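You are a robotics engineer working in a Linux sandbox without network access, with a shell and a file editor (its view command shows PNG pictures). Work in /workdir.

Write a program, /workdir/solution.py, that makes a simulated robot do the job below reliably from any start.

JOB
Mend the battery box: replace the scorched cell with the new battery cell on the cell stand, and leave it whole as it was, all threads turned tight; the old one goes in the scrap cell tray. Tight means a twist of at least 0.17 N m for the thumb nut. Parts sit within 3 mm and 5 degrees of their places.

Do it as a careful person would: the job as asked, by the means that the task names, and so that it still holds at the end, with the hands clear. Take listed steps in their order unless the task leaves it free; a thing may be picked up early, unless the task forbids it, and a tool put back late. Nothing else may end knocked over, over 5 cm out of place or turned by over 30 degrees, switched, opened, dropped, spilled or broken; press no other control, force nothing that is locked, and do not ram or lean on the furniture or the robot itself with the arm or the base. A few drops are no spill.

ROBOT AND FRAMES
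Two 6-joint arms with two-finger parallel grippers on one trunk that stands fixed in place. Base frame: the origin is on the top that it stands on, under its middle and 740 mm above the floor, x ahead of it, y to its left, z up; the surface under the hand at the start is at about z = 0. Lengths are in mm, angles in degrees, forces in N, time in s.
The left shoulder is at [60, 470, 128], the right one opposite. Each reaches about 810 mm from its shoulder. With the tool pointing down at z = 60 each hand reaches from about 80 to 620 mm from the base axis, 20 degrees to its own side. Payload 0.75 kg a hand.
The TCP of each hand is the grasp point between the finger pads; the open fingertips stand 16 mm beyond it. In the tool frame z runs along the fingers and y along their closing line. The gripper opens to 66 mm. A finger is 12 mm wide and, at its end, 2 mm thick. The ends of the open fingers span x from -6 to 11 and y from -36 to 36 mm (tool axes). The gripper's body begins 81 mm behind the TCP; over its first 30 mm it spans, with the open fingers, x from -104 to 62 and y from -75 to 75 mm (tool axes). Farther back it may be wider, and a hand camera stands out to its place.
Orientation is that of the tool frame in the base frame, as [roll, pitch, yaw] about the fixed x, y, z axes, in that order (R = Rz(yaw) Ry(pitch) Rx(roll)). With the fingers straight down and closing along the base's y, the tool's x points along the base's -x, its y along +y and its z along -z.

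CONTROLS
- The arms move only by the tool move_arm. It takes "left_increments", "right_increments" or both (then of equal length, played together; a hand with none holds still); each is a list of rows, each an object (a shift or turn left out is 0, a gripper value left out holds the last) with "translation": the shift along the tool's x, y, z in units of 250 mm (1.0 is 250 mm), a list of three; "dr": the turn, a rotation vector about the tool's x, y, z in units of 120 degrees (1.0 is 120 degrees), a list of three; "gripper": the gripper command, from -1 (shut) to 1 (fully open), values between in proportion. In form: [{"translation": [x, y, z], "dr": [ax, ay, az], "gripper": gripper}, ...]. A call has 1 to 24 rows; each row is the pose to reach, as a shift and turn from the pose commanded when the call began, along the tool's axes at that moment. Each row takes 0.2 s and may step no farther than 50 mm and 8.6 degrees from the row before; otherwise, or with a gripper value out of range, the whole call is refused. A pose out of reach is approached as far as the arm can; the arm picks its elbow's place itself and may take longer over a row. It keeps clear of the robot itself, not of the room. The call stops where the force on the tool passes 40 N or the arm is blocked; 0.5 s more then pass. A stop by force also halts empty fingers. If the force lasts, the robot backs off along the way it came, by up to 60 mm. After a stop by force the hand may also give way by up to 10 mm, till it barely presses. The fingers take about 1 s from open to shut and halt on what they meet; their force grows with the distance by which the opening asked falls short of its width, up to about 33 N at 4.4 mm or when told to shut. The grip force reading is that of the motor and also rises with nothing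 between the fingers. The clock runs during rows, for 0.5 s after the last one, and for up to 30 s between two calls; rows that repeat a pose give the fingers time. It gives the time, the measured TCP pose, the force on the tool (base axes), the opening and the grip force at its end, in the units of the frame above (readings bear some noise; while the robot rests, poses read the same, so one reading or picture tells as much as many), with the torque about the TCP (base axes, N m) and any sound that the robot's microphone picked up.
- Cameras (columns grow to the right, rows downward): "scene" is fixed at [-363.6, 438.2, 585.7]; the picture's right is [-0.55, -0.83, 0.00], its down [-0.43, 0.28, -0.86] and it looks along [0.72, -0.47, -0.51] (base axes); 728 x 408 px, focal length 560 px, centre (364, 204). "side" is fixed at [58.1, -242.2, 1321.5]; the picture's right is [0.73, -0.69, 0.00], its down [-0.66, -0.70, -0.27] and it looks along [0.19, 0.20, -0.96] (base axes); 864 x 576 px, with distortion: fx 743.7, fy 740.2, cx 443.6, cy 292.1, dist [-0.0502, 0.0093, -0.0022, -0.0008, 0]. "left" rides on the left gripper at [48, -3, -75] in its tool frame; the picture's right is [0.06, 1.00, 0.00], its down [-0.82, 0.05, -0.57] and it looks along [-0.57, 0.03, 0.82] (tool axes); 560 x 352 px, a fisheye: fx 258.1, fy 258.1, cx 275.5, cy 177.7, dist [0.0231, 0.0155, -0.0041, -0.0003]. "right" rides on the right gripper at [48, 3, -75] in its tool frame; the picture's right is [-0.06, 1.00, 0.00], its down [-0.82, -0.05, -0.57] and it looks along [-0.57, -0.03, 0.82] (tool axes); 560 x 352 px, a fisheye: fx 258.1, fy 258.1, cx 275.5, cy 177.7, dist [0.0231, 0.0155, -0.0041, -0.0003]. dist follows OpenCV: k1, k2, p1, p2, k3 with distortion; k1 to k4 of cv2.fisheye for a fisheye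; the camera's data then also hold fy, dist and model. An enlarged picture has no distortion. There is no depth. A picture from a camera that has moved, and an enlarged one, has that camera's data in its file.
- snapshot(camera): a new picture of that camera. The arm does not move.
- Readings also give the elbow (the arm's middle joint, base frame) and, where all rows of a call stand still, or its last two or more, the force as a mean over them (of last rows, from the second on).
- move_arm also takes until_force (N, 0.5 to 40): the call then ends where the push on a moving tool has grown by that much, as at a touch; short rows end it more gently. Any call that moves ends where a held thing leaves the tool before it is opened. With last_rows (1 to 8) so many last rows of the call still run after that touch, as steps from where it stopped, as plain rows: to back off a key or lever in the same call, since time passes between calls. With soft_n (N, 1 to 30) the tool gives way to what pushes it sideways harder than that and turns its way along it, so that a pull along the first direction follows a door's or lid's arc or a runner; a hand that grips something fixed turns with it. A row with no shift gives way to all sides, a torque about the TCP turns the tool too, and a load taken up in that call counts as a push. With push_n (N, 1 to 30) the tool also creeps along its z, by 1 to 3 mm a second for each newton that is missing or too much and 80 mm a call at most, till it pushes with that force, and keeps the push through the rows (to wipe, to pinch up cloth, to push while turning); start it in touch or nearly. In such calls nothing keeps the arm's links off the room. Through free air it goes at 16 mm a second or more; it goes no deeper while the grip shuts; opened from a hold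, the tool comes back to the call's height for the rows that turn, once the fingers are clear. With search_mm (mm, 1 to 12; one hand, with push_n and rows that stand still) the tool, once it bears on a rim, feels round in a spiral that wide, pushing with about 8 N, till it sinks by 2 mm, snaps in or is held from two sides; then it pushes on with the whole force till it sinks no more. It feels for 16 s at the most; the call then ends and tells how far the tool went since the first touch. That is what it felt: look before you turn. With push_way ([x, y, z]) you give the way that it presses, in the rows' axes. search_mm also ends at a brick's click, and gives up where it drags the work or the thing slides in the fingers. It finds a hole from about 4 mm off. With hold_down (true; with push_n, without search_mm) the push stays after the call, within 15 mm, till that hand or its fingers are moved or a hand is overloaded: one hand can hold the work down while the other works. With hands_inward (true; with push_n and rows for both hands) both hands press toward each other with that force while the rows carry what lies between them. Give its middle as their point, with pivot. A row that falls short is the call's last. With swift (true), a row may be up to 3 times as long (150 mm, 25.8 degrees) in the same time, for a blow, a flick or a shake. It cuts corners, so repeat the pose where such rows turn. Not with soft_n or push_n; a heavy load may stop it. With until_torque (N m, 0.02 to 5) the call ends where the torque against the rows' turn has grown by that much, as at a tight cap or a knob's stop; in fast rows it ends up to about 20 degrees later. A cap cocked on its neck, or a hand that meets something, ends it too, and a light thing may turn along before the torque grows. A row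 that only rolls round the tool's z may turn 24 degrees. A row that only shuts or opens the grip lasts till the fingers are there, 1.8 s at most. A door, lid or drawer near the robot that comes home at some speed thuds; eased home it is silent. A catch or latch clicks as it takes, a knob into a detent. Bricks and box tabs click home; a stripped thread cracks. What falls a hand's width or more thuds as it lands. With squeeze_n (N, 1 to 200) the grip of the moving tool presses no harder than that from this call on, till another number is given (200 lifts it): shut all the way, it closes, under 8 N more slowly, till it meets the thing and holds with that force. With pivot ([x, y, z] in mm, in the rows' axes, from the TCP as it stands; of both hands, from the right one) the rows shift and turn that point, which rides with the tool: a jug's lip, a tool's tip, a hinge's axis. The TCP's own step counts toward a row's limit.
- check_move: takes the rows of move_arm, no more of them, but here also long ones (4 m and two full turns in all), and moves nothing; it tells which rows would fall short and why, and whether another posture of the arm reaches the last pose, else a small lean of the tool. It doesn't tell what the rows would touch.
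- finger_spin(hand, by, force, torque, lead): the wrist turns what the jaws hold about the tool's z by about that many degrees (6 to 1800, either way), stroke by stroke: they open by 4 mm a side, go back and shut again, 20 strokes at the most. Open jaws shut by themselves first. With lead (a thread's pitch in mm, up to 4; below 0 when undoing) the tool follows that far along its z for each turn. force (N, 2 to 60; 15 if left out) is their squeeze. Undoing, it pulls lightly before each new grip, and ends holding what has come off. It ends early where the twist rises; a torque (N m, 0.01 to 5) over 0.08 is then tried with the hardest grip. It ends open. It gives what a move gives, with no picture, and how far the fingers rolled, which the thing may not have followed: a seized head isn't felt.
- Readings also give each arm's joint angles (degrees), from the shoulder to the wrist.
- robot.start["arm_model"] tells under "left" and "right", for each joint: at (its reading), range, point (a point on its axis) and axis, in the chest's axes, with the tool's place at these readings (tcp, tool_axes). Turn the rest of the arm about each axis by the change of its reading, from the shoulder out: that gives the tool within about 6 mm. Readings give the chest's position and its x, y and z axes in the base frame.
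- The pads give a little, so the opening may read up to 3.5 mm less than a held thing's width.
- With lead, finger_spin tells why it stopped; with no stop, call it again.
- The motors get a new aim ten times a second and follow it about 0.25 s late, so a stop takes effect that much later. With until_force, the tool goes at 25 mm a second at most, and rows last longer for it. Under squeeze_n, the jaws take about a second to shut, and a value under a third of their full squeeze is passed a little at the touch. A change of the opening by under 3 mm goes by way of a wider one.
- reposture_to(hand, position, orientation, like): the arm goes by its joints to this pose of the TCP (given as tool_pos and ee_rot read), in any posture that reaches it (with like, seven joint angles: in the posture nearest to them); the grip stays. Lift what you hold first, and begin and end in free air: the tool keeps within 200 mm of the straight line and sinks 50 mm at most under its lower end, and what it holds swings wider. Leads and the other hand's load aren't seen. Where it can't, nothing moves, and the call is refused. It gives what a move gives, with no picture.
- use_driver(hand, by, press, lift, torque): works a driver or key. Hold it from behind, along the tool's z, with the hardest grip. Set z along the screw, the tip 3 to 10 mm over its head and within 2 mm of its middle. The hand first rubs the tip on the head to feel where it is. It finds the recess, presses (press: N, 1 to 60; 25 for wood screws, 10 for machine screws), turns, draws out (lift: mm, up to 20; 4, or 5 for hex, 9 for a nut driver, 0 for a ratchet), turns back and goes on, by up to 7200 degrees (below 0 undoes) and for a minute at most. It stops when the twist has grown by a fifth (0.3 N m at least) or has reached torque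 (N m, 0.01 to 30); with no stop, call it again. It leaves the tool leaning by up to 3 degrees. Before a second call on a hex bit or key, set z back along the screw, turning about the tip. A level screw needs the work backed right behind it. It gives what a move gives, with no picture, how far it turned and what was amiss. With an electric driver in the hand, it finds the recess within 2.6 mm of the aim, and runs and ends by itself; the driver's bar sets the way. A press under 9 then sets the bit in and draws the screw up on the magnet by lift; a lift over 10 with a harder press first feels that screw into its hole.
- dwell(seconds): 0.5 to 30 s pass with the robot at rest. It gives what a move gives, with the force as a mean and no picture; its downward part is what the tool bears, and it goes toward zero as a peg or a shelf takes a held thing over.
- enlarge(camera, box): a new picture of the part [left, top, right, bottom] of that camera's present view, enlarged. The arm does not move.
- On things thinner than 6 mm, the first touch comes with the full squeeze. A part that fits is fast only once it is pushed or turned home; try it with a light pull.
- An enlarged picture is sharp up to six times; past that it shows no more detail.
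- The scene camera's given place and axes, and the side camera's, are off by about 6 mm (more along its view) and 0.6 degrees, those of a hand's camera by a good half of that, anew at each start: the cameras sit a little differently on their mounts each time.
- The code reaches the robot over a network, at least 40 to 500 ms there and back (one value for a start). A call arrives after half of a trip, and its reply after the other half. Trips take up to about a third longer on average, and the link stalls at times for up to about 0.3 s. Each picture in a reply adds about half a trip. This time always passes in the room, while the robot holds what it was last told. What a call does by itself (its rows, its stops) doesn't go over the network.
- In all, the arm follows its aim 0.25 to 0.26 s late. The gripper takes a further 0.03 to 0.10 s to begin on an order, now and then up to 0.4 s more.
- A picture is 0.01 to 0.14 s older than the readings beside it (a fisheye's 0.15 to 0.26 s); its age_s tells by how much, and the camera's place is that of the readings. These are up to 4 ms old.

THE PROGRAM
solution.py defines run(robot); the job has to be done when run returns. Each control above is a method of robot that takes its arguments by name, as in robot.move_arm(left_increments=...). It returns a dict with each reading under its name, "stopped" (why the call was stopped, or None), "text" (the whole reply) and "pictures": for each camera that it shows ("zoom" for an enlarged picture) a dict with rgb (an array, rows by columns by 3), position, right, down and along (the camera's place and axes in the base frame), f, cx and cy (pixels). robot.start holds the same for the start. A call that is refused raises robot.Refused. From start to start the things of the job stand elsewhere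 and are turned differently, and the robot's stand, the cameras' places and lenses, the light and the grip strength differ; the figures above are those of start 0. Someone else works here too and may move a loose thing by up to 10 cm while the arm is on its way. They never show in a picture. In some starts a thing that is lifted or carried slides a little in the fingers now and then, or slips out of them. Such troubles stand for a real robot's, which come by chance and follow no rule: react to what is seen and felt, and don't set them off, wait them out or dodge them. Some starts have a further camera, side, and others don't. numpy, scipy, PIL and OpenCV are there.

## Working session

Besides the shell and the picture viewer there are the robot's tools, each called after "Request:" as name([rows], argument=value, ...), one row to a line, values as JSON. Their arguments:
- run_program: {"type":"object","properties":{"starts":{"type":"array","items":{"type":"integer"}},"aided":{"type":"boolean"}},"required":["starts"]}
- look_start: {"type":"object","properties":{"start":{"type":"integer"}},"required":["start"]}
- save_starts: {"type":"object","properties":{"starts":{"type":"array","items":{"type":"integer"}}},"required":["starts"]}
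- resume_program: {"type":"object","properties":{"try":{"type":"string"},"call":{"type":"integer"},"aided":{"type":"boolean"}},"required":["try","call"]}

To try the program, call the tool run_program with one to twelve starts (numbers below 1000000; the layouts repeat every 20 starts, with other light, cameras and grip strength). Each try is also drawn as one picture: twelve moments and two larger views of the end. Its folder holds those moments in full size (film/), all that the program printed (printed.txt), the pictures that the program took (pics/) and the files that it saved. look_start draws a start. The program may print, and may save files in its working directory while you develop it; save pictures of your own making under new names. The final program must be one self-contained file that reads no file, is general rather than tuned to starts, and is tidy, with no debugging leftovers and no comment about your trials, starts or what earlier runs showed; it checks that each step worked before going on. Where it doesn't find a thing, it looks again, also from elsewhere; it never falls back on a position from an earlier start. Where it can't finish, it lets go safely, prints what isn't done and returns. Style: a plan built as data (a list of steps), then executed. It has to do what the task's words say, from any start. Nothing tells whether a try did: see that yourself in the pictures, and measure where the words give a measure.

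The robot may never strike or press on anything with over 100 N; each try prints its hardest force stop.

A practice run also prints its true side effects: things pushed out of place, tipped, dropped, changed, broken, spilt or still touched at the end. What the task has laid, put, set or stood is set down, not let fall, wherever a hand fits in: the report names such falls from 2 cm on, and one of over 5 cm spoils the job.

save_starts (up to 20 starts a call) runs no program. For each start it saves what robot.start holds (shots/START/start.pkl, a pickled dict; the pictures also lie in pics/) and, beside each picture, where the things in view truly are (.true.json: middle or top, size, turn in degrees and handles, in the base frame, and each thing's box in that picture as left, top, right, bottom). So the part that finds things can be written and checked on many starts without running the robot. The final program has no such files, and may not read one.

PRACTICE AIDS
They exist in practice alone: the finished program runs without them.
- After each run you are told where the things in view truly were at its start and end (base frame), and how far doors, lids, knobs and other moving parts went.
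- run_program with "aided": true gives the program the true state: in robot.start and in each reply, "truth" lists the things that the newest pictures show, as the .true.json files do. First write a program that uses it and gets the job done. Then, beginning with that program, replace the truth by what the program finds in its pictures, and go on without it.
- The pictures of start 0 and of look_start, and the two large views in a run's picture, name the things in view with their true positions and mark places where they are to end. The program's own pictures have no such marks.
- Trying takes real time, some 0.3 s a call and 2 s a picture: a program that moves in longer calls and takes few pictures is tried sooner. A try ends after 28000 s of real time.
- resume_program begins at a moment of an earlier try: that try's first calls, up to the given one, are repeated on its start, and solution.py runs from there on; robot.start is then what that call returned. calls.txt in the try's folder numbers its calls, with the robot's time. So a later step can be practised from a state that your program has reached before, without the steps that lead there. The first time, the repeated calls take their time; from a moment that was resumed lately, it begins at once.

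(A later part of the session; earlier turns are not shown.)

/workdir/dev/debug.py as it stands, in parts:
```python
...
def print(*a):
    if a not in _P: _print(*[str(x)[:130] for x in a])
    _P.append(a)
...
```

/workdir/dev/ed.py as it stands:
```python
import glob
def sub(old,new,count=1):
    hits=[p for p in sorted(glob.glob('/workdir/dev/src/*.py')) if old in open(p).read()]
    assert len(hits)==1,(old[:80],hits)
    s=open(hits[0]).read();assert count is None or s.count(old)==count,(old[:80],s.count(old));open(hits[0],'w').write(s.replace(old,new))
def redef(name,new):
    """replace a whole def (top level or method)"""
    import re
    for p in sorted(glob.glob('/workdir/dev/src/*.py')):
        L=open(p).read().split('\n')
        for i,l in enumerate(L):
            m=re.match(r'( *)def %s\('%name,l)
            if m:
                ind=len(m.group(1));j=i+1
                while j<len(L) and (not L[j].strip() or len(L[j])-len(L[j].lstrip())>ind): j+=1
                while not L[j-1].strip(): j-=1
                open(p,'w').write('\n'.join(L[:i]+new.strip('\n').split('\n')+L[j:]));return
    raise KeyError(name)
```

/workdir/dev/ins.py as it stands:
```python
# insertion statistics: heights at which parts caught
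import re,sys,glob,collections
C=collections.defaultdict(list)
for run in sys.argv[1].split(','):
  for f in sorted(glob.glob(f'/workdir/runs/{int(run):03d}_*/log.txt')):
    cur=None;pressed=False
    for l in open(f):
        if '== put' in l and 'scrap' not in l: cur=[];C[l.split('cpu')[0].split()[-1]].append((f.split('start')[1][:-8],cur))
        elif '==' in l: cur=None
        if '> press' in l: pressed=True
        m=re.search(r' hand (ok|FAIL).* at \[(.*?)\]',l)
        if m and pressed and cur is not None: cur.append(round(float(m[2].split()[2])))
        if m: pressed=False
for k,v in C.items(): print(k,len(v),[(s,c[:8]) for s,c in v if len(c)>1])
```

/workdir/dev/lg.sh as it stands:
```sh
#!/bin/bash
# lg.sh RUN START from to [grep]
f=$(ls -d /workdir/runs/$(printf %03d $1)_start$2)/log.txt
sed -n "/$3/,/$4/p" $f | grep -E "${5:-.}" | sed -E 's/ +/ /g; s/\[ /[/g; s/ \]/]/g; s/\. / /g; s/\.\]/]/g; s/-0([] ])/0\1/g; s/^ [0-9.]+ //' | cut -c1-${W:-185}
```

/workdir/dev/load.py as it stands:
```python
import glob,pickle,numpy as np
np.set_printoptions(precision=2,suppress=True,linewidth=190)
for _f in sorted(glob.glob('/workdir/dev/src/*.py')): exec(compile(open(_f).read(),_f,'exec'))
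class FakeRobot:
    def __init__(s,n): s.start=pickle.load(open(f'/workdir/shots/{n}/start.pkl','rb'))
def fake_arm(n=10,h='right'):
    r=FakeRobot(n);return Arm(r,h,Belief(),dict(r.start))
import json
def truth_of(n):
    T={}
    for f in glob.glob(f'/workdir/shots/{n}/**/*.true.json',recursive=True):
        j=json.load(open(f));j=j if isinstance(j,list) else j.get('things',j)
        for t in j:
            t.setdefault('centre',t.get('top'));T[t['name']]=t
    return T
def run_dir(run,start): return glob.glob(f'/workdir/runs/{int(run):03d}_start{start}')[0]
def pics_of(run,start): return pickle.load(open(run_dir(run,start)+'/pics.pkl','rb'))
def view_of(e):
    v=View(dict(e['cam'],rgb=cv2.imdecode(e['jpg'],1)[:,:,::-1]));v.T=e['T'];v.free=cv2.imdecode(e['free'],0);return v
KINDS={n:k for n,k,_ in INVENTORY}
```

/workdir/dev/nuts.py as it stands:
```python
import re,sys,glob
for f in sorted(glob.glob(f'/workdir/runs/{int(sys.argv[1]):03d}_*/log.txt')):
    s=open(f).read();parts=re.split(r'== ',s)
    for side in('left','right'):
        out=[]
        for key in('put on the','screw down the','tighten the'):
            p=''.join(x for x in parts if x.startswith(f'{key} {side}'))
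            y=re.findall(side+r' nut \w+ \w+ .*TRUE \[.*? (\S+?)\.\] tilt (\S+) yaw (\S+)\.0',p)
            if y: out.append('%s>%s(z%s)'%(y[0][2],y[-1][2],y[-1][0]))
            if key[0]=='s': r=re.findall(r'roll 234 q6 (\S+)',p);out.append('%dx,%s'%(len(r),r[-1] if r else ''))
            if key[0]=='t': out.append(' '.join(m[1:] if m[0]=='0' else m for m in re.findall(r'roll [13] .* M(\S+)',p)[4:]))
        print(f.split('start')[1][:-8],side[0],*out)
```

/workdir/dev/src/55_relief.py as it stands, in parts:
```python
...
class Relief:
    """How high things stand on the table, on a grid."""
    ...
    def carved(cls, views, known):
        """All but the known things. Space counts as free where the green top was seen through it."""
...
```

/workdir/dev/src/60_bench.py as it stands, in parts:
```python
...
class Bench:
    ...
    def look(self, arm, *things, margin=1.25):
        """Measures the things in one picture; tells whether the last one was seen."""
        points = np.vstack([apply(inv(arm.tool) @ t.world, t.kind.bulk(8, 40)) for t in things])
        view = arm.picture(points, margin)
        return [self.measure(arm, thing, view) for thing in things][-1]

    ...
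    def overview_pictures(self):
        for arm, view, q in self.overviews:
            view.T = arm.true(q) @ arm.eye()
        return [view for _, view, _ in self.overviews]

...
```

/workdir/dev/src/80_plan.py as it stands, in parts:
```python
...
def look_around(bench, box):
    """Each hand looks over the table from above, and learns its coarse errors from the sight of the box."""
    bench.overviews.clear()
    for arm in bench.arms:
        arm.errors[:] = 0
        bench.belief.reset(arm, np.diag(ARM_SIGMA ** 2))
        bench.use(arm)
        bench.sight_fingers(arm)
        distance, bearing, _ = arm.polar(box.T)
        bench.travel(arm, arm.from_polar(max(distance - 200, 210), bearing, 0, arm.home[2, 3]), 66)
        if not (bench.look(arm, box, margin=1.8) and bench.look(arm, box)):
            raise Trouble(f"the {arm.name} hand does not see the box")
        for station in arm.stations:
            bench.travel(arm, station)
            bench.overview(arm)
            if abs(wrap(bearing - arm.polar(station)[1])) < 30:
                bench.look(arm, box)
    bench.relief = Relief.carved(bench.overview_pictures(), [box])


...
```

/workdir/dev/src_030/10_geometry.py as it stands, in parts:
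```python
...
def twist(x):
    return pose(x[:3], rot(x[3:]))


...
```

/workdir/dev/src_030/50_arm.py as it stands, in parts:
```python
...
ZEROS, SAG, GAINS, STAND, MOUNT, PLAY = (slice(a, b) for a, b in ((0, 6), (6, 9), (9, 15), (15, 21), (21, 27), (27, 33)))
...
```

Request:
run_program(starts=[404,400,403,406,410,413,415,418,419,407,411,416], aided=true)

```text
start 404: the program ran to its end; ended at 1916 s after 1047 calls; force stops 0; side effects: none; picture: runs/031_start404/film.png
truly, at the start (base frame, mm): battery cell middle [227.0, -236.0, 33.0], turned -121.0 degrees; battery hood middle [160.0, -90.0, 63.0], turned -90.0 degrees; thumb nut middle [160.0, -24.0, 109.0], turned -90.0 degrees; thumb nut middle [160.0, -156.0, 109.0], turned -90.0 degrees; scrap cell tray top [140.0, 240.0, 3.0], turned -90.0 degrees; battery box leaflet middle [382.0, -170.0, 133.0], turned -91.0 degrees; cell carrier middle [160.0, -90.0, 60.0], turned -90.0 degrees; cell stand middle [100.0, -330.0, 9.0], turned -90.0 degrees; scrap cell tray middle [140.0, 240.0, 15.0], turned -90.0 degrees
truly, at the end (base frame, mm): battery cell middle [159.0, -113.0, 45.0], turned 28.0 degrees; battery hood middle [160.0, -90.0, 63.0], turned -90.0 degrees; thumb nut middle [161.0, -24.0, 109.0], turned -35.0 degrees; thumb nut middle [159.0, -156.0, 109.0], turned -15.0 degrees; scorched cell middle [140.0, 240.0, 37.0], turned 110.0 degrees; scrap cell tray top [140.0, 240.0, 3.0], turned -90.0 degrees; cell stand middle [100.0, -330.0, 9.0], turned -90.0 degrees; battery box leaflet middle [382.0, -170.0, 133.0], turned -91.0 degrees; scrap cell tray middle [140.0, 240.0, 15.0], turned -90.0 degrees
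Done: the cell is replaced, the box closed and both nuts are tight.
t 1915.8 calls 1047 pics 160

start 400: the program ran to its end; ended at 1727 s after 978 calls; force stops 0; side effects: none; picture: runs/031_start400/film.png
truly, at the start (base frame, mm): battery cell middle [142.0, -82.0, 33.0], turned 170.0 degrees; battery hood middle [310.0, -40.0, 63.0], turned -90.0 degrees; thumb nut middle [310.0, 26.0, 109.0], turned -90.0 degrees; thumb nut middle [310.0, -106.0, 109.0], turned -90.0 degrees; scrap cell tray top [290.0, 290.0, 3.0], turned -90.0 degrees; cell carrier middle [310.0, -40.0, 60.0], turned -90.0 degrees; scrap cell tray middle [290.0, 290.0, 15.0], turned -90.0 degrees; cell stand middle [250.0, -280.0, 9.0], turned -90.0 degrees; battery box leaflet middle [546.0, -71.0, 133.0], turned -71.0 degrees; steel weight middle [35.0, 160.0, 10.0], turned -92.0 degrees
truly, at the end (base frame, mm): battery cell middle [310.0, -63.0, 45.0], turned -172.0 degrees; battery hood middle [310.0, -40.0, 63.0], turned -90.0 degrees; thumb nut middle [311.0, 26.0, 109.0], turned -19.0 degrees; thumb nut middle [309.0, -106.0, 109.0], turned 160.0 degrees; scorched cell middle [289.0, 290.0, 37.0], turned -70.0 degrees; scrap cell tray top [290.0, 290.0, 3.0], turned -90.0 degrees; scrap cell tray middle [290.0, 290.0, 15.0], turned -90.0 degrees; cell stand middle [250.0, -280.0, 9.0], turned -90.0 degrees
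Done: the cell is replaced, the box closed and both nuts are tight.
t 1726.6 calls 978 pics 158

start 403: the program ran to its end; ended at 1497 s after 956 calls; force stops 0; side effects: none; picture: runs/031_start403/film.png
truly, at the start (base frame, mm): battery cell middle [268.0, -173.0, 33.0], turned 84.0 degrees; battery hood middle [210.0, -40.0, 63.0], turned -90.0 degrees; thumb nut middle [210.0, 26.0, 109.0], turned -90.0 degrees; thumb nut middle [210.0, -106.0, 109.0], turned -90.0 degrees; scrap cell tray top [190.0, 290.0, 3.0], turned -90.0 degrees; battery box leaflet middle [447.0, 42.0, 133.0], turned -73.0 degrees; cell carrier middle [210.0, -40.0, 60.0], turned -90.0 degrees; scrap cell tray middle [190.0, 290.0, 15.0], turned -90.0 degrees; cell stand middle [150.0, -280.0, 9.0], turned -90.0 degrees
truly, at the end (base frame, mm): battery cell middle [210.0, -63.0, 45.0], turned 128.0 degrees; battery hood middle [210.0, -40.0, 63.0], turned -90.0 degrees; thumb nut middle [211.0, 26.0, 109.0], turned -158.0 degrees; thumb nut middle [209.0, -106.0, 109.0], turned 105.0 degrees; scorched cell middle [190.0, 289.0, 37.0], turned -130.0 degrees; scrap cell tray top [190.0, 290.0, 3.0], turned -90.0 degrees; scrap cell tray middle [190.0, 290.0, 15.0], turned -90.0 degrees; cell stand middle [150.0, -280.0, 9.0], turned -90.0 degrees
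Done: the cell is replaced, the box closed and both nuts are tight.
t 1497.1 calls 956 pics 152

start 406: the program ran to its end; ended at 1731 s after 984 calls; force stops 0; side effects: none; picture: runs/031_start406/film.png
truly, at the start (base frame, mm): battery cell middle [219.0, -232.0, 33.0], turned 147.0 degrees; battery hood middle [210.0, -90.0, 63.0], turned -90.0 degrees; thumb nut middle [210.0, -24.0, 109.0], turned -90.0 degrees; thumb nut middle [210.0, -156.0, 109.0], turned -90.0 degrees; scrap cell tray top [190.0, 240.0, 3.0], turned -90.0 degrees; cell carrier middle [210.0, -90.0, 60.0], turned -90.0 degrees; battery box leaflet middle [502.0, 18.0, 133.0], turned -96.0 degrees; cell stand middle [150.0, -330.0, 9.0], turned -90.0 degrees; scrap cell tray middle [190.0, 240.0, 15.0], turned -90.0 degrees; steel weight middle [-65.0, 110.0, 10.0], turned -92.0 degrees
truly, at the end (base frame, mm): battery cell middle [211.0, -113.0, 45.0], turned 170.0 degrees; battery hood middle [210.0, -90.0, 63.0], turned -90.0 degrees; thumb nut middle [211.0, -24.0, 109.0], turned -35.0 degrees; thumb nut middle [210.0, -156.0, 109.0], turned -18.0 degrees; scorched cell middle [190.0, 240.0, 37.0], turned -50.0 degrees; scrap cell tray top [190.0, 240.0, 3.0], turned -90.0 degrees; cell stand middle [150.0, -330.0, 9.0], turned -90.0 degrees; scrap cell tray middle [190.0, 240.0, 15.0], turned -90.0 degrees
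Done: the cell is replaced, the box closed and both nuts are tight.
t 1731.2 calls 984 pics 156

start 410: the program ran to its end; ended at 1698 s after 994 calls; force stops 0; side effects: none; picture: runs/031_start410/film.png
truly, at the start (base frame, mm): battery cell middle [155.0, -224.0, 33.0], turned 30.0 degrees; battery hood middle [210.0, -40.0, 63.0], turned -90.0 degrees; thumb nut middle [210.0, 26.0, 109.0], turned -90.0 degrees; thumb nut middle [210.0, -106.0, 109.0], turned -90.0 degrees; scrap cell tray top [190.0, 290.0, 3.0], turned -90.0 degrees; battery box leaflet middle [477.0, -81.0, 133.0], turned -92.0 degrees; cell carrier middle [210.0, -40.0, 60.0], turned -90.0 degrees; scrap cell tray middle [190.0, 290.0, 15.0], turned -90.0 degrees; cell stand middle [150.0, -280.0, 9.0], turned -90.0 degrees
truly, at the end (base frame, mm): battery cell middle [210.0, -64.0, 45.0], turned 56.0 degrees; battery hood middle [210.0, -41.0, 63.0], turned -91.0 degrees; thumb nut middle [211.0, 26.0, 109.0], turned -11.0 degrees; thumb nut middle [209.0, -106.0, 109.0], turned 158.0 degrees; scorched cell middle [190.0, 289.0, 37.0], turned -130.0 degrees; scrap cell tray top [190.0, 290.0, 3.0], turned -90.0 degrees; scrap cell tray middle [190.0, 290.0, 15.0], turned -90.0 degrees; cell stand middle [150.0, -280.0, 9.0], turned -90.0 degrees
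Done: the cell is replaced, the box closed and both nuts are tight.
t 1697.5 calls 994 pics 155

start 413: the program ran to its end; ended at 1705 s after 952 calls; force stops 0; side effects: none; picture: runs/031_start413/film.png
truly, at the start (base frame, mm): battery cell middle [88.0, -163.0, 33.0], turned 5.0 degrees; battery hood middle [210.0, -90.0, 63.0], turned -90.0 degrees; thumb nut middle [210.0, -24.0, 109.0], turned -90.0 degrees; thumb nut middle [210.0, -156.0, 109.0], turned -90.0 degrees; scrap cell tray top [190.0, 240.0, 3.0], turned -90.0 degrees; battery box leaflet middle [448.0, -5.0, 133.0], turned -103.0 degrees; cell carrier middle [210.0, -90.0, 60.0], turned -90.0 degrees; scrap cell tray middle [190.0, 240.0, 15.0], turned -90.0 degrees; cell stand middle [150.0, -330.0, 9.0], turned -90.0 degrees; steel weight middle [-65.0, 110.0, 10.0], turned -92.0 degrees
truly, at the end (base frame, mm): battery cell middle [210.0, -114.0, 45.0], turned 9.0 degrees; battery hood middle [209.0, -91.0, 63.0], turned -90.0 degrees; thumb nut middle [211.0, -24.0, 109.0], turned -16.0 degrees; thumb nut middle [210.0, -156.0, 109.0], turned 162.0 degrees; scorched cell middle [191.0, 239.0, 37.0], turned -110.0 degrees; scrap cell tray top [190.0, 240.0, 3.0], turned -90.0 degrees; cell stand middle [150.0, -330.0, 9.0], turned -90.0 degrees; scrap cell tray middle [190.0, 240.0, 15.0], turned -90.0 degrees
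Done: the cell is replaced, the box closed and both nuts are tight.
t 1704.9 calls 952 pics 153

start 415: the program ran to its end; ended at 1531 s after 986 calls; force stops 0; side effects: none; picture: runs/031_start415/film.png
truly, at the start (base frame, mm): battery cell middle [133.0, -38.0, 33.0], turned -88.0 degrees; battery hood middle [310.0, -40.0, 63.0], turned -90.0 degrees; thumb nut middle [310.0, 26.0, 109.0], turned -90.0 degrees; thumb nut middle [310.0, -106.0, 109.0], turned -90.0 degrees; scrap cell tray top [290.0, 290.0, 3.0], turned -90.0 degrees; cell carrier middle [310.0, -40.0, 60.0], turned -90.0 degrees; battery box leaflet middle [548.0, -35.0, 133.0], turned -74.0 degrees; scrap cell tray middle [290.0, 290.0, 15.0], turned -90.0 degrees; cell stand middle [250.0, -280.0, 9.0], turned -90.0 degrees; steel weight middle [35.0, 160.0, 10.0], turned -92.0 degrees
truly, at the end (base frame, mm): battery cell middle [310.0, -63.0, 45.0], turned -88.0 degrees; battery hood middle [310.0, -39.0, 63.0], turned -90.0 degrees; thumb nut middle [311.0, 26.0, 109.0], turned -172.0 degrees; thumb nut middle [309.0, -106.0, 109.0], turned -18.0 degrees; scorched cell middle [290.0, 290.0, 37.0], turned -110.0 degrees; scrap cell tray top [290.0, 290.0, 3.0], turned -90.0 degrees; scrap cell tray middle [290.0, 290.0, 15.0], turned -90.0 degrees; cell stand middle [250.0, -280.0, 9.0], turned -90.0 degrees
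Done: the cell is replaced, the box closed and both nuts are tight.
t 1530.6 calls 986 pics 156

start 418: the program ran to its end; ended at 1533 s after 937 calls; force stops 0; side effects: none; picture: runs/031_start418/film.png
truly, at the start (base frame, mm): battery cell middle [180.0, -148.0, 33.0], turned 8.0 degrees; battery hood middle [210.0, 10.0, 63.0], turned -90.0 degrees; thumb nut middle [210.0, 76.0, 109.0], turned -90.0 degrees; thumb nut middle [210.0, -56.0, 109.0], turned -90.0 degrees; scrap cell tray top [309.0, 50.0, 3.0], turned -94.0 degrees; battery box leaflet middle [501.0, 65.0, 133.0], turned -85.0 degrees; scrap cell tray middle [309.0, 50.0, 15.0], turned -94.0 degrees; cell carrier middle [210.0, 10.0, 60.0], turned -90.0 degrees; cell stand middle [150.0, -230.0, 9.0], turned -90.0 degrees
truly, at the end (base frame, mm): battery cell middle [210.0, -12.0, 45.0], turned 28.0 degrees; battery hood middle [209.0, 11.0, 63.0], turned -90.0 degrees; thumb nut middle [210.0, 77.0, 109.0], turned -14.0 degrees; thumb nut middle [210.0, -55.0, 109.0], turned -36.0 degrees; scorched cell middle [308.0, 51.0, 37.0], turned -54.0 degrees; scrap cell tray top [309.0, 50.0, 3.0], turned -94.0 degrees; cell stand middle [150.0, -230.0, 9.0], turned -90.0 degrees
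Done: the cell is replaced, the box closed and both nuts are tight.
t 1533.0 calls 937 pics 148

start 419: the program ran to its end; ended at 1505 s after 888 calls; force stops 0; side effects: none; picture: runs/031_start419/film.png
truly, at the start (base frame, mm): battery cell middle [180.0, -323.0, 33.0], turned 27.0 degrees; battery hood middle [310.0, -90.0, 63.0], turned -90.0 degrees; thumb nut middle [310.0, -24.0, 109.0], turned -90.0 degrees; thumb nut middle [310.0, -156.0, 109.0], turned -90.0 degrees; scrap cell tray top [290.0, 240.0, 3.0], turned -90.0 degrees; cell carrier middle [310.0, -90.0, 60.0], turned -90.0 degrees; cell stand middle [250.0, -330.0, 9.0], turned -90.0 degrees; scrap cell tray middle [290.0, 240.0, 15.0], turned -90.0 degrees; battery box leaflet middle [590.0, 22.0, 133.0], turned -82.0 degrees; steel weight middle [35.0, 110.0, 10.0], turned -92.0 degrees
truly, at the end (base frame, mm): battery cell middle [309.0, -114.0, 45.0], turned 60.0 degrees; battery hood middle [310.0, -90.0, 63.0], turned -90.0 degrees; thumb nut middle [310.0, -25.0, 115.0], turned -8.0 degrees; thumb nut middle [310.0, -157.0, 109.0], turned 6.0 degrees; scorched cell middle [290.0, 240.0, 37.0], turned -89.0 degrees; scrap cell tray top [290.0, 240.0, 3.0], turned -90.0 degrees; cell stand middle [250.0, -330.0, 9.0], turned -90.0 degrees; scrap cell tray middle [290.0, 240.0, 15.0], turned -90.0 degrees
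screw down the left thumb nut: the left hand does not reach [292.   1. 158.]
Not done: screw down the left thumb nut; tighten the left thumb nut; tighten the right thumb nut
t 1504.5 calls 888 pics 153

start 407: the program ran to its end; ended at 1579 s after 987 calls; force stops 0; side effects: none; picture: runs/031_start407/film.png
truly, at the start (base frame, mm): battery cell middle [53.0, -131.0, 33.0], turned 78.0 degrees; battery hood middle [160.0, -90.0, 63.0], turned -90.0 degrees; thumb nut middle [160.0, -24.0, 109.0], turned -90.0 degrees; thumb nut middle [160.0, -156.0, 109.0], turned -90.0 degrees; scrap cell tray top [140.0, 240.0, 3.0], turned -90.0 degrees; battery box leaflet middle [360.0, -179.0, 133.0], turned -74.0 degrees; cell carrier middle [160.0, -90.0, 60.0], turned -90.0 degrees; scrap cell tray middle [140.0, 240.0, 15.0], turned -90.0 degrees; cell stand middle [100.0, -330.0, 9.0], turned -90.0 degrees
truly, at the end (base frame, mm): battery cell middle [159.0, -114.0, 45.0], turned 78.0 degrees; battery hood middle [160.0, -91.0, 63.0], turned -90.0 degrees; thumb nut middle [161.0, -24.0, 109.0], turned -78.0 degrees; thumb nut middle [160.0, -156.0, 109.0], turned -21.0 degrees; scorched cell middle [140.0, 240.0, 37.0], turned -70.0 degrees; scrap cell tray top [140.0, 240.0, 3.0], turned -90.0 degrees; battery box leaflet middle [360.0, -179.0, 133.0], turned -74.0 degrees; cell stand middle [100.0, -330.0, 9.0], turned -90.0 degrees; scrap cell tray middle [140.0, 240.0, 15.0], turned -90.0 degrees
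Done: the cell is replaced, the box closed and both nuts are tight.
t 1579.3 calls 987 pics 155

start 411: the program ran to its end; ended at 1504 s after 967 calls; force stops 0; side effects: none; picture: runs/031_start411/film.png
truly, at the start (base frame, mm): battery cell middle [78.0, -137.0, 33.0], turned -86.0 degrees; battery hood middle [210.0, -90.0, 63.0], turned -90.0 degrees; thumb nut middle [210.0, -24.0, 109.0], turned -90.0 degrees; thumb nut middle [210.0, -156.0, 109.0], turned -90.0 degrees; scrap cell tray top [190.0, 240.0, 3.0], turned -90.0 degrees; battery box leaflet middle [395.0, -146.0, 133.0], turned -85.0 degrees; cell carrier middle [210.0, -90.0, 60.0], turned -90.0 degrees; cell stand middle [150.0, -330.0, 9.0], turned -90.0 degrees; scrap cell tray middle [190.0, 240.0, 15.0], turned -90.0 degrees; steel weight middle [-65.0, 110.0, 10.0], turned -92.0 degrees
truly, at the end (base frame, mm): battery cell middle [210.0, -113.0, 45.0], turned -90.0 degrees; battery hood middle [210.0, -90.0, 63.0], turned -90.0 degrees; thumb nut middle [211.0, -24.0, 109.0], turned -82.0 degrees; thumb nut middle [210.0, -156.0, 109.0], turned -174.0 degrees; scorched cell middle [191.0, 240.0, 37.0], turned -150.0 degrees; scrap cell tray top [190.0, 240.0, 3.0], turned -90.0 degrees; cell stand middle [150.0, -330.0, 9.0], turned -90.0 degrees; scrap cell tray middle [190.0, 240.0, 15.0], turned -90.0 degrees; battery box leaflet middle [395.0, -146.0, 133.0], turned -85.0 degrees
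Done: the cell is replaced, the box closed and both nuts are tight.
t 1504.0 calls 967 pics 153

start 416: the program ran to its end; ended at 1715 s after 987 calls; force stops 0; side effects: none; picture: runs/031_start416/film.png
truly, at the start (base frame, mm): battery cell middle [57.0, -166.0, 33.0], turned 122.0 degrees; battery hood middle [210.0, -90.0, 63.0], turned -90.0 degrees; thumb nut middle [210.0, -24.0, 109.0], turned -90.0 degrees; thumb nut middle [210.0, -156.0, 109.0], turned -90.0 degrees; scrap cell tray top [190.0, 240.0, 3.0], turned -90.0 degrees; cell carrier middle [210.0, -90.0, 60.0], turned -90.0 degrees; battery box leaflet middle [430.0, -155.0, 133.0], turned -107.0 degrees; scrap cell tray middle [190.0, 240.0, 15.0], turned -90.0 degrees; cell stand middle [150.0, -330.0, 9.0], turned -90.0 degrees; steel weight middle [-65.0, 110.0, 10.0], turned -92.0 degrees
truly, at the end (base frame, mm): battery cell middle [209.0, -113.0, 45.0], turned 122.0 degrees; battery hood middle [210.0, -89.0, 63.0], turned -90.0 degrees; thumb nut middle [211.0, -24.0, 109.0], turned -18.0 degrees; thumb nut middle [210.0, -156.0, 109.0], turned -81.0 degrees; scorched cell middle [190.0, 240.0, 37.0], turned 10.0 degrees; scrap cell tray top [190.0, 240.0, 3.0], turned -90.0 degrees; cell stand middle [150.0, -330.0, 9.0], turned -90.0 degrees; scrap cell tray middle [190.0, 240.0, 15.0], turned -90.0 degrees; battery box leaflet middle [430.0, -155.0, 133.0], turned -107.0 degrees
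Done: the cell is replaced, the box closed and both nuts are tight.
t 1715.0 calls 987 pics 154
```

```bash
cd /workdir/dev; W=200 ./lg.sh 31 419 "find the battery box" "take off the left" | grep -v ' mv ' | head -30; W=200 ./lg.sh 31 419 "take off the left" "take off the right" | grep -E '> (unscrew|set_down)';  W=200 ./lg.sh 31 419 "put on the left" "xxx" | grep -v ' mv ' | head -34; grep -E '> straddle' ../runs/031_start419/log.txt | cut -c12- | tr -s ' ' | tr '\n' ';'; python3 -c "
from load import *
S=pickle.load(open(run_dir(31,419)+'/states.pkl','rb'))['end']
for a in S['arms']: print(a[0][:21])
"
```

```text
c5 == find the battery box cpu 1
c6 == look over the table cpu 3
c15 p5 r box fixed ok 0.83 n622 [23.7 -59.8 -7.9 -3.5 0.6 -1.4] at [291.2 -62.1 0] tilt 0.2 TRUE [310 -90 63] tilt 0 yaw -90.0 d [0 0 -4.5]
c17 p6 r box fixed ok 0.84 n887 [0.5 0.9 -2.8 0 0.1 0] at [291.2 -62.3 0] tilt 0.2 TRUE [310 -90 63] tilt 0 yaw -90.0 d [0 0 -4.5]
c26 p9 r box fixed ok 0.85 n762 [0.8 -0.1 -0.3 0 0 0] at [291.3 -62.3 -0.1] tilt 0.2 TRUE [310 -90 63] tilt 0 yaw -90.0 d [0 0 -4.6]
c31 p11 r box fixed ok 0.80/0.80 n299 [5.1 -1.5 1.8 0.1 -0.4 -0.1] at [291.7 -62.5 0] tilt 0.1 TRUE [310 -90 63] tilt 0 yaw -90.0 d [0 0 -4.5]
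c43 p15 l box fixed ok 0.86 n621 [22.9 2.9 -10.9 2.7 1.8 1.4] at [291.9 -62.6 0] tilt 0.4 TRUE [310 -90 63] tilt 0 yaw -90.0 d [0 0 -4.5]
c45 p16 l box fixed ok 0.87 n898 [-0.2 -1 1 0 0.1 0] at [291.8 -63.2 0.1] tilt 0.7 TRUE [310 -90 63] tilt 0 yaw -90.0 d [0 0 -4.5]
c53 p19 l box fixed ok 0.83 n961 [1.5 0.7 -6.4 0.1 0 0] at [292 -63.4 0] tilt 0.5 TRUE [310 -90 63] tilt 0 yaw -90.0 d [0 0 -4.5]
c58 p21 l box fixed ok 0.91 n43 [-3.2 -1.9 0.6 -0.1 0.1 -0.1] at [291.9 -63.6 0] tilt 0.5 TRUE [310 -90 63] tilt 0 yaw -90.0 d [0 0 -4.5]
c61 == set the hands true by the box cpu 7
c65 p23 r box fixed ok 0.91 n655 [0.2 3 -1.5 0.2 -0.3 -0.2] at [292 -62.6 -0.1] tilt 0.3 TRUE [310 -90 63] tilt 0 yaw -90.0 d [0 0 -4.6]
c70 p25 r box fixed ok 0.91 n544 [-0.2 -0.3 -1 -0.3 0 -0.2] at [291.9 -62.5 -0.1] tilt 0.2 TRUE [310 -90 63] tilt 0 yaw -90.0 d [0 0 -4.6]
c75 p27 r box fixed ok 0.85 n737 [0.4 0.8 0.1 0.2 0 0.1] at [292.1 -62.4 -0.1] tilt 0.3 TRUE [310 -90 63] tilt 0 yaw -90.0 d [0 0 -4.6]
c80 p29 r box fixed ok 0.87 n563 [0.2 -0.7 -0.5 -0.1 0 0] at [292.2 -62.6 -0.1] tilt 0.2 TRUE [310 -90 63] tilt 0 yaw -90.0 d [0 0 -4.6]
c87 p31 l box fixed ok 0.94 n651 [0.3 -3 2.6 0 0.1 0.2] at [292.5 -63.3 0] tilt 0.4 TRUE [310 -90 63] tilt 0 yaw -90.0 d [0 0 -4.5]
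c92 p33 l box fixed ok 0.90 n461 [0 0.6 -0.1 0.3 0 0.1] at [292.5 -63.4 0] tilt 0.5 TRUE [310 -90 63] tilt 0 yaw -90.0 d [0 0 -4.5]
c97 p35 l box fixed ok 0.93 n566 [0.3 -0.8 0.3 -0.3 0 0] at [292.7 -63.5 0] tilt 0.4 TRUE [310 -90 63] tilt 0 yaw -90.0 d [0 0 -4.5]
c102 p37 l box fixed ok 0.89 n565 [0.3 -0.1 0.2 0 0 0] at [292.7 -63.6 0] tilt 0.4 TRUE [310 -90 63] tilt 0 yaw -90.0 d [0 0 -4.5]
c104 == find the new cell and the scrap tray cpu 9
c104 > find_in tray
c104 cands [(1.0, 0, [269.0, 266.0, 1.0], 0, 0), (1.0, 0, [268.0, 264.0, 2.0], 1, 0), (0.86, 0, [268.0, 266.0, 2.0], 1, 0)]
c104 > identify tray
c107 cands [(0.91, 0, [269.0, 265.0, 1.0], 1, 0), (0.91, 0, [269.0, 265.0, 1.0], 1, 0), (0.42, 0, [289.0, 285.0, 4.0], 91, 0)]
c109 p40 l tray table ok 0.91 n770 [0 -0.1 1.3 0.2 0 -0.1] at [269.3 265.1 0] tilt 0.0 TRUE [290 240 15] tilt 0 yaw -90.0 d [-3.8 -1 0]
c109 > find_in new cell
c109 cands [(0.9, 0, [165.0, -297.0, -1.0], 0, 0), (0.88, 0, [166.0, -296.0, 2.0], 0, 0), (0.88, 0, [167.0, -288.0, 5.0], 0, 0)]
c109 > identify new cell
c113 cands [(0.82, 0, [165.0, -298.0, 2.0], 7, 0), (0.23, 1, [153.0, -278.0, -1.0], 45, 0), (0.12, 1, [181.0, -281.0, 0.0], -44, 0)]
c115 p42 r new cell table ok 0.98 n424 [0.3 0.1 1.5 0.1 0 0] at [164.8 -297.8 0] tilt 0.0 TRUE [180 -323 33] tilt 0 yaw 27.0 d [1.7 -0.9 -0.5]
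c115 > unscrew right left nut
c164 > set_down right
1390.9 c808 == put on the left thumb nut cpu 79
1390.9 c808 > pick_up left nut
1390.9 c808 hold [0 0 0 0 0 0] overlap 0
1390.9 c808 > straddle right left nut
1397.5 c812 p138 r left nut table ok 0.91 n232 [0 0.2 0 0 0.1 0] at [170.6 -128.2 0] tilt 0.0 TRUE [187 -153 8] tilt 0 yaw -8.0 d [0.6 -1.3 -0.4]
1413.3 c825 p139 r left nut table ok 0.81 n229 [-0.2 -0.1 0.1 0 0 0] at [170.4 -128.2 0] tilt 0.0 TRUE [187 -153 8] tilt 0 yaw -8.0 d [0.4 -1.3 -0.4]
1425.2 c835 p140 r left nut table ok 0.80/0.82 n229 [0.3 -0.2 0.1 0 0 0] at [170.7 -128.3 0] tilt 0.0 TRUE [187 -153 8] tilt 0 yaw -8.0 d [0.7 -1.4 -0.4]
1425.2 c835 > take_hold right left nut
1430.6 c839 p141 r left nut hand ok 0.91 n155 [0 0.4 -0.1 0.1 -0.2 0] at [170.4 -126.6 21.9] tilt 0.1 in [2.4 0 20.3] TRUE [186 -151 30] tilt 0 yaw -8.0 d [1.4 -1.7 -0.5]
1430.6 c839 > insert right left nut
1430.6 c839 > sight_rods right left nut
1437.4 c842 p142 r left nut hand ok 0.90 n156 [0 0 -0.2 -0.1 0 0] at [291.8 25.7 127] tilt 0.8 in [2.5 -0.1 20.4] TRUE [310 0 134] tilt 1 yaw -7.0 d [-1.1 -0.3 0.6]
1439.2 c844 p143 r nest fixed ok 1.00 n67 [0.1 0.5 0.1 0.1 0 0.1] at [292.7 -63.8 -0.1] tilt 0.3 
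1439.2 c844 p143 r hood box ok 0.97 n117 [0.3 -1.2 -1.1 0 0.2 -0.3] at [293.4 -62.9 23.6] tilt 0.7 TRUE [311 -90 63] tilt 0 yaw -90.0 d [-0.2 0.7 -0.9]
1439.2 c844 p143 r carrier box ok 0.50/0.86 n24 [0.6 -2.1 0 0 0 -0.2] at [294.1 -64.5 -0.2] tilt 0.5 TRUE [310 -90 60] tilt 0 yaw -90.0 d [1.5 -0.8 -0.7]
1445.5 c849 p144 r nest fixed ok 1.00 n85 [-0.2 -0.1 0 0 0 -0.1] at [292.7 -63.8 -0.1] tilt 0.3 
1445.5 c849 p144 r left nut hand ok 0.95 n148 [0 0.3 -0.3 0.2 -0.1 0] at [292.8 0.7 125.5] tilt 0.6 in [2.3 -0.1 20.6] TRUE [310 -25 133] tilt 0 yaw -7.0 d [-0.1 -0.5 0.1]
1449.6 c852 > press right
1453.4 c856 p145 r nest fixed ok 0.99 n84 [0.2 0 0.1 0 0 -0.1] at [292.7 -63.8 -0.1] tilt 0.3 
1453.4 c856 p145 r left nut hand ok 0.92 n135 [0 0.1 -0.2 0 0 0] at [292.6 1.3 106.8] tilt 0.5 in [2.2 0 20.7] TRUE [310 -25 115] tilt 0 yaw -8.0 d [-0.3 0.1 -0.6]
1453.4 c856 > let_go right
1458.9 c859 > sits left nut
1461.7 c862 p146 r nest fixed ok 0.99 n188 [0.1 -0.1 0.1 0 0 0] at [292.7 -63.8 -0.1] tilt 0.3 
1461.7 c862 p146 r left nut box ok 0.91 n205 [-1.8 0.2 -0.3 0 -0.1 0] at [292.1 1.2 107] tilt 0.4 TRUE [310 -25 115] tilt 0 yaw -8.0 d [-0.9 0 -0.4]
1461.7 c862 == screw down the left thumb nut cpu 82
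1461.7 c862 > run_down left left nut
1461.7 c862 > straddle left left nut
1476.4 c867 p147 l nest fixed ok 0.82 n245 [0.4 -0.9 0.9 0 -0.1 0.2] at [292.7 -63.8 -0.1] tilt 0.3 
1476.4 c867 p147 l left nut box ok 0.91 n218 [0.1 0 -0.3 0 -0.1 0] at [292.2 1.2 107] tilt 0.3 TRUE [310 -25 115] tilt 0 yaw -8.0 d [-0.8 0.1 -0.4]
1476.4 c867 TROUBLE the left hand does not reach [292 1 158]
1476.4 c867 > run_down left left nut
1476.4 c867 > straddle left left nut
1481.0 c871 p148 l nest fixed ok 0.82 n244 [0.3 0.1 0 0 0 0.1] at [292.7 -63.8 -0.1] tilt 0.3 
1481.0 c871 p148 l left nut box ok 0.92 n214 [0 -0.1 -0.3 0 -0.1 0] at [292.2 1.3 107] tilt 0.2 TRUE [310 -25 115] tilt 0 yaw -8.0 d [-0.8 0.2 -0.4]
 > straddle right left nut; > straddle right right nut; > straddle right hood; > straddle right board; > straddle right bar; > straddle right spacer; > straddle right scorched cell; > straddle left scorched cell; > straddle right new cell; > straddle right spacer; > straddle right bar; > straddle right board; > straddle right hood; > straddle right right nut; > straddle right right nut; > straddle right left nut; > straddle left left nut; > straddle left left nut; > straddle left left nut; > straddle left left nut; > straddle left left nut; > straddle left left nut;[  0.99   0.21  -0.36   1.12  -3.32  -1.05  -0.2    0.35  -0.06  -0.1   -0.43  -0.31   0.17  -0.41  -0.05 -18.09  23.33   0.27  -0.06   0.22  -0.7 ]
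[  0.99   0.24  -0.08  -0.41  -3.36  -1.89  -0.01   0.05  -0.06   0.05   0.05  -0.17   0.03   0.28   0.08 -22.54  21.63  -0.41  -0.06  -0.12   1.37]
```

```bash
cd /workdir/dev; python3 -c "
from load import *
for d in sorted(glob.glob('/workdir/runs/03[01]_start*')):
    S=pickle.load(open(d+'/states.pkl','rb'))['set the hands true by the box']
    m=np.mean([a[0][STAND][:2] for a in S['arms']],0);print(d[-3:],S['off'][:2].round(),(S['off'][:2]-m).round(),end=' | ')
"; sed -n '/^class Belief/,$p' src/40_vision.py
cat > /tmp/e.py <<'E'
from ed import *
sub('''                bench.look(arm, box)
    bench.relief = Relief.carved(bench.overview_pictures(), [box])''','''                bench.look(arm, box)
    misplaced = np.mean([arm.errors[STAND] for arm in bench.arms], 0) * (1, 1, 0, 0, 0, 0)
    box.T = twist(-misplaced) @ box.T       # a shift that both arms share was the fixed camera's error
    for arm in bench.arms:
        arm.errors[STAND] -= misplaced
    bench.relief = Relief.carved(bench.overview_pictures(), [box])''')
E
PYTHONPATH=. python3 /tmp/e.py
```

```text
201 [4. 7.] [1. 2.] | 204 [2. 1.] [ 2. -2.] | 209 [ 5. -2.] [ 1. -4.] | 211 [-17.   8.] [-9.  2.] | 302 [ -6. -11.] [-6. -2.] | 305 [  7. -12.] [ 1. -4.] | 307 [ 10. -15.] [-1. -4.] | 308 [-4. -3.] [-4. -4.] | 312 [2. 4.] [-4.  2.] | 314 [ 5. -3.] [5. 1.] | 316 [-3.  6.] [-4.  3.] | 317 [3. 6.] [1. 4.] | 400 [-14.  -1.] [-4. -2.] | 403 [-0. -5.] [-3. -5.] | 404 [  7. -10.] [ 5. -2.] | 406 [-22.   9.] [-9.  0.] | 407 [ 5. -1.] [-2.  1.] | 410 [-1. -7.] [ 0. -2.] | 411 [3. 4.] [0. 2.] | 413 [5. 9.] [-3.  1.] | 415 [-16.   6.] [-2. -1.] | 416 [-1.  4.] [-4.  2.] | 418 [  3. -16.] [ 0. -5.] | 419 [-18.  26.] [2. 6.] | class Belief:
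    """One Gaussian over the errors of both arms and the poses of all things."""

    def __init__(self):
        self.cov, self.owners = np.zeros((0, 0)), []

    def add(self, owner, sigma):
        owner.slot = slice(len(self.cov), len(self.cov) + len(sigma))
        self.cov = np.pad(self.cov, (0, len(sigma)))
        self.owners.append(owner)
        self.reset(owner, np.diag(np.square(sigma)))

    def reset(self, owner, cov):
        self.cov[owner.slot] = 0
        self.cov[:, owner.slot] = 0
        self.cov[owner.slot, owner.slot] = cov

    def loosen(self, owner, cov):
        self.cov[owner.slot, owner.slot] += cov

    def fade(self, index, keep, sigma):
        self.cov[index] *= keep[:, None]
        self.cov[:, index] *= keep
        self.cov[index, index] += (1 - keep ** 2) * sigma ** 2

    def absorb(self, H, fit, size_doubt=0.0):
        """Takes in a fit whose twist depends on the unknowns by H; its distance is as doubtful as its size."""
        floor = np.diag(np.square([0.1, 0.1, 0.15, 0.08, 0.08, 0.06]))
        floor[:3, :3] += size_doubt ** 2 * np.outer(fit.ray, fit.ray)
        soften = np.linalg.inv(np.eye(6) + fit.info @ (fit.cov + floor))
        PH = self.cov @ H.T
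        dx = PH @ soften @ (fit.info + fit.prior) @ fit.shift
        self.cov = self.cov - PH @ soften @ fit.info @ PH.T
        self.cov = (self.cov + self.cov.T) / 2
        for owner in self.owners:
            owner.nudge(dx[owner.slot])
```

```bash
cd /workdir/dev; python3 nuts.py 31 | cut -c1-170; python3 ins.py 31 | tail -15 | cut -c1-200; grep -c FAIL ../runs/031_*/log.txt | tr '\n' ' '; grep -h -E 'FAIL|!!' ../runs/031_*/log.txt | grep -v torque | cut -c1-170 | head -20
```

```text
400 l -27>15(z115) 15>15(z115) 10x,43 2>-19(z109) .10 .11 .29 .24 .34 .34 .35 .38 .41 .43
400 r -85>-165(z115) -165>-165(z115) 10x,-47 -176>160(z109) .14 .14 .23 .27 .24 .27 .31 .37 .38 .43 .43
403 l 174>-126(z115) -126>-126(z115) 10x,40 -140>-158(z109) .08 .11 .23 .27 .29 .26 .34 .39 .43
403 r -85>-165(z115) -165>-165(z115) 10x,18 121>105(z109) .06 .10 .24 .30 .32 .34 .40 .38
404 l 71>-7(z115) -7>-7(z115) 10x,-45 -16>-35(z109) .08 .10 .15 .25 .22 .33 .34 .33 .28 .29 .31 .35 .37
404 r 52>15(z115) 15>15(z115) 10x,-43 3>-15(z109) .08 .13 .19 .23 .25 .27 .31 .42 .38
406 l 75>12(z115) 12>12(z115) 10x,-29 -16>-35(z109) .10 .07 .22 .29 .34 .33 .31 .30 .27 .33 .34 .41 .35 .44
406 r 95>13(z115) 13>13(z115) 10x,-40 5>-18(z109) .12 .08 .16 .26 .31 .33 .33 .34 .38 .30 .44
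407 l 34>14(z115) 14>14(z115) 10x,17 -60>-78(z109) .12 .10 .20 .26 .31 .35 .37 .30 .40
407 r 96>17(z115) 17>17(z115) 10x,-36 0>-21(z109) .11 .11 .29 .25 .27 .31 .35 .35 .40 .40
410 l 40>20(z115) 20>20(z115) 10x,30 1>-11(z109) .08 .05 .21 .28 .29 .37 .38
410 r -86>-166(z115) -166>-166(z115) 10x,-44 -178>158(z109) .17 .10 .18 .30 .31 .34 .39 .39 .43 .37 .44
411 l 13>14(z115) 14>14(z115) 10x,16 -57>-82(z109) .18 .16 .27 .24 .29 .30 .30 .40 .43 .41 .42
411 r 73>-147(z115) -147>-147(z115) 10x,-41 -163>-174(z109) .15 .09 .24 .25 .27 .22 .34 .38 .31 .37
413 l 15>15(z115) 15>15(z115) 10x,-42 2>-16(z109) .13 .10 .17 .15 .32 .32 .34 .42 .42
413 r 74>-165(z115) -165>-165(z115) 10x,-47 -173>162(z109) .11 .10 .18 .27 .24 .35 .34 .36 .33 .39 .39
415 l 54>-85(z115) -85>-85(z115) 10x,-17 -151>-172(z109) .10 .09 .26 .25 .25 .31 .35 .36 .41 .39
415 r -86>15(z115) 15>15(z115) 10x,-47 5>-18(z109) .11 .12 .25 .20 .23 .28 .30 .33 .36 .41 .41
416 l -89>14(z115) 14>14(z115) 10x,-43 3>-18(z109) .11 .12 .27 .27 .29 .35 .37 .38 .42
416 r -28>13(z115) 13>13(z115) 10x,20 -60>-81(z109) .15 .18 .24 .32 .32 .36 .41 .34 .44 .48
418 l -4>15(z115) 15>15(z115) 10x,46 4>-14(z109) .10 .06 .17 .23 .20 .30 .37 .28 .36
418 r 14>14(z115) 14>14(z115) 10x,-32 -15>-36(z109) .13 .13 .21 .27 .27 .28 .32 .29 .27 .33 .35 .34 .41 .36 .46
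419 l -8>-8(z115) -8>-8(z115) 0x, 
419 r -8>16(z115) 16>16(z115) 10x,-47 
cell 12 [('400', [21, 12]), ('403', [20, 12]), ('404', [21, 12]), ('406', [22, 12]), ('407', [20, 12]), ('410', [21, 12]), ('411', [20, 12]), ('413', [21, 12]), ('415', [19, 12]), ('416', [21, 12]), (
spacer 12 [('415', [93, 68])]
bar 12 [('404', [109, 110, 78]), ('407', [90, 79]), ('415', [87, 80])]
board 12 [('410', [94, 88])]
hood 12 [('407', [36, 23])]
nut 24 []
../runs/031_start400/log.txt:3 ../runs/031_start403/log.txt:3 ../runs/031_start404/log.txt:3 ../runs/031_start406/log.txt:4 ../runs/031_start407/log.txt:2 ../runs/031_start410/log.txt:3 ../runs/031_start411/log.txt:1 ../runs/031_start413/log.txt:5 ../runs/031_start415/log.txt:3 ../runs/031_start416/log.txt:3 ../runs/031_start418/log.txt:1 ../runs/031_start419/log.txt:2  543.0 c270     p60 r nest fixed FAIL 0.00/0.00 n0 [0. 0. 0. 0. 0. 0.] at [297.  -40.6   0. ] tilt 0.1  
1227.5 c728   p129 r nest fixed FAIL 0.00/0.00 n0 [0. 0. 0. 0. 0. 0.] at [297.  -40.6   0. ] tilt 0.1  
1238.5 c738   p130 r nest fixed FAIL 0.00/0.00 n0 [0. 0. 0. 0. 0. 0.] at [297.  -40.6   0. ] tilt 0.1  
 465.4 c256     p54 r nest fixed FAIL 0.00/0.00 n0 [0. 0. 0. 0. 0. 0.] at [209.8 -45.7  -0. ] tilt 0.2  
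1050.6 c714   p123 r nest fixed FAIL 0.00/0.00 n0 [0. 0. 0. 0. 0. 0.] at [209.8 -45.7  -0. ] tilt 0.2  
1059.1 c723   p124 r nest fixed FAIL 0.00/0.00 n0 [0. 0. 0. 0. 0. 0.] at [209.8 -45.7  -0. ] tilt 0.2  
 553.2 c257     p57 r nest fixed FAIL 0.00/0.00 n0 [0. 0. 0. 0. 0. 0.] at [166.8 -99.9   0.1] tilt 0.2  
1408.4 c794   p131 r nest fixed FAIL 0.00/0.00 n0 [0. 0. 0. 0. 0. 0.] at [166.8 -99.9   0.1] tilt 0.2  
1420.4 c804   p132 r nest fixed FAIL 0.00/0.00 n0 [0. 0. 0. 0. 0. 0.] at [166.8 -99.9   0.1] tilt 0.2  
 227.6 c132     p45 r nest fixed FAIL 0.00/0.00 n0 [0. 0. 0. 0. 0. 0.] at [188.7 -81.6   0.2] tilt 0.2  
 536.8 c255     p57 r nest fixed FAIL 0.00/0.00 n0 [0. 0. 0. 0. 0. 0.] at [188.7 -81.6   0.2] tilt 0.2  
1219.7 c714   p126 r nest fixed FAIL 0.00/0.00 n0 [0. 0. 0. 0. 0. 0.] at [188.7 -81.6   0.2] tilt 0.2  
1230.2 c723   p127 r nest fixed FAIL 0.00/0.00 n0 [0. 0. 0. 0. 0. 0.] at [188.7 -81.6   0.2] tilt 0.2  
1142.0 c735   p125 r nest fixed FAIL 0.00/0.00 n0 [0. 0. 0. 0. 0. 0.] at [166.3 -91.4  -0.1] tilt 0.1  
1147.4 c741   p126 r nest fixed FAIL 0.00/0.00 n0 [0. 0. 0. 0. 0. 0.] at [166.3 -91.4  -0.1] tilt 0.1  
 499.0 c251     p54 r nest fixed FAIL 0.00/0.00 n0 [0. 0. 0. 0. 0. 0.] at [210.1 -46.3   0. ] tilt 0.1  
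1212.6 c744   p126 r nest fixed FAIL 0.00/0.00 n0 [0. 0. 0. 0. 0. 0.] at [210.1 -46.3   0. ] tilt 0.1  
1223.9 c754   p127 r nest fixed FAIL 0.00/0.00 n0 [0. 0. 0. 0. 0. 0.] at [210.1 -46.3   0. ] tilt 0.1  
1066.8 c716   p124 r nest fixed FAIL 0.00/0.00 n0 [0. 0. 0. 0. 0. 0.] at [213.6 -86.4  -0.1] tilt 0.2  
 210.2 c125     p43 r nest fixed FAIL 0.00/0.00 n0 [0. 0. 0. 0. 0. 0.] at [215.6 -81.1   0.1] tilt 0.0  
```

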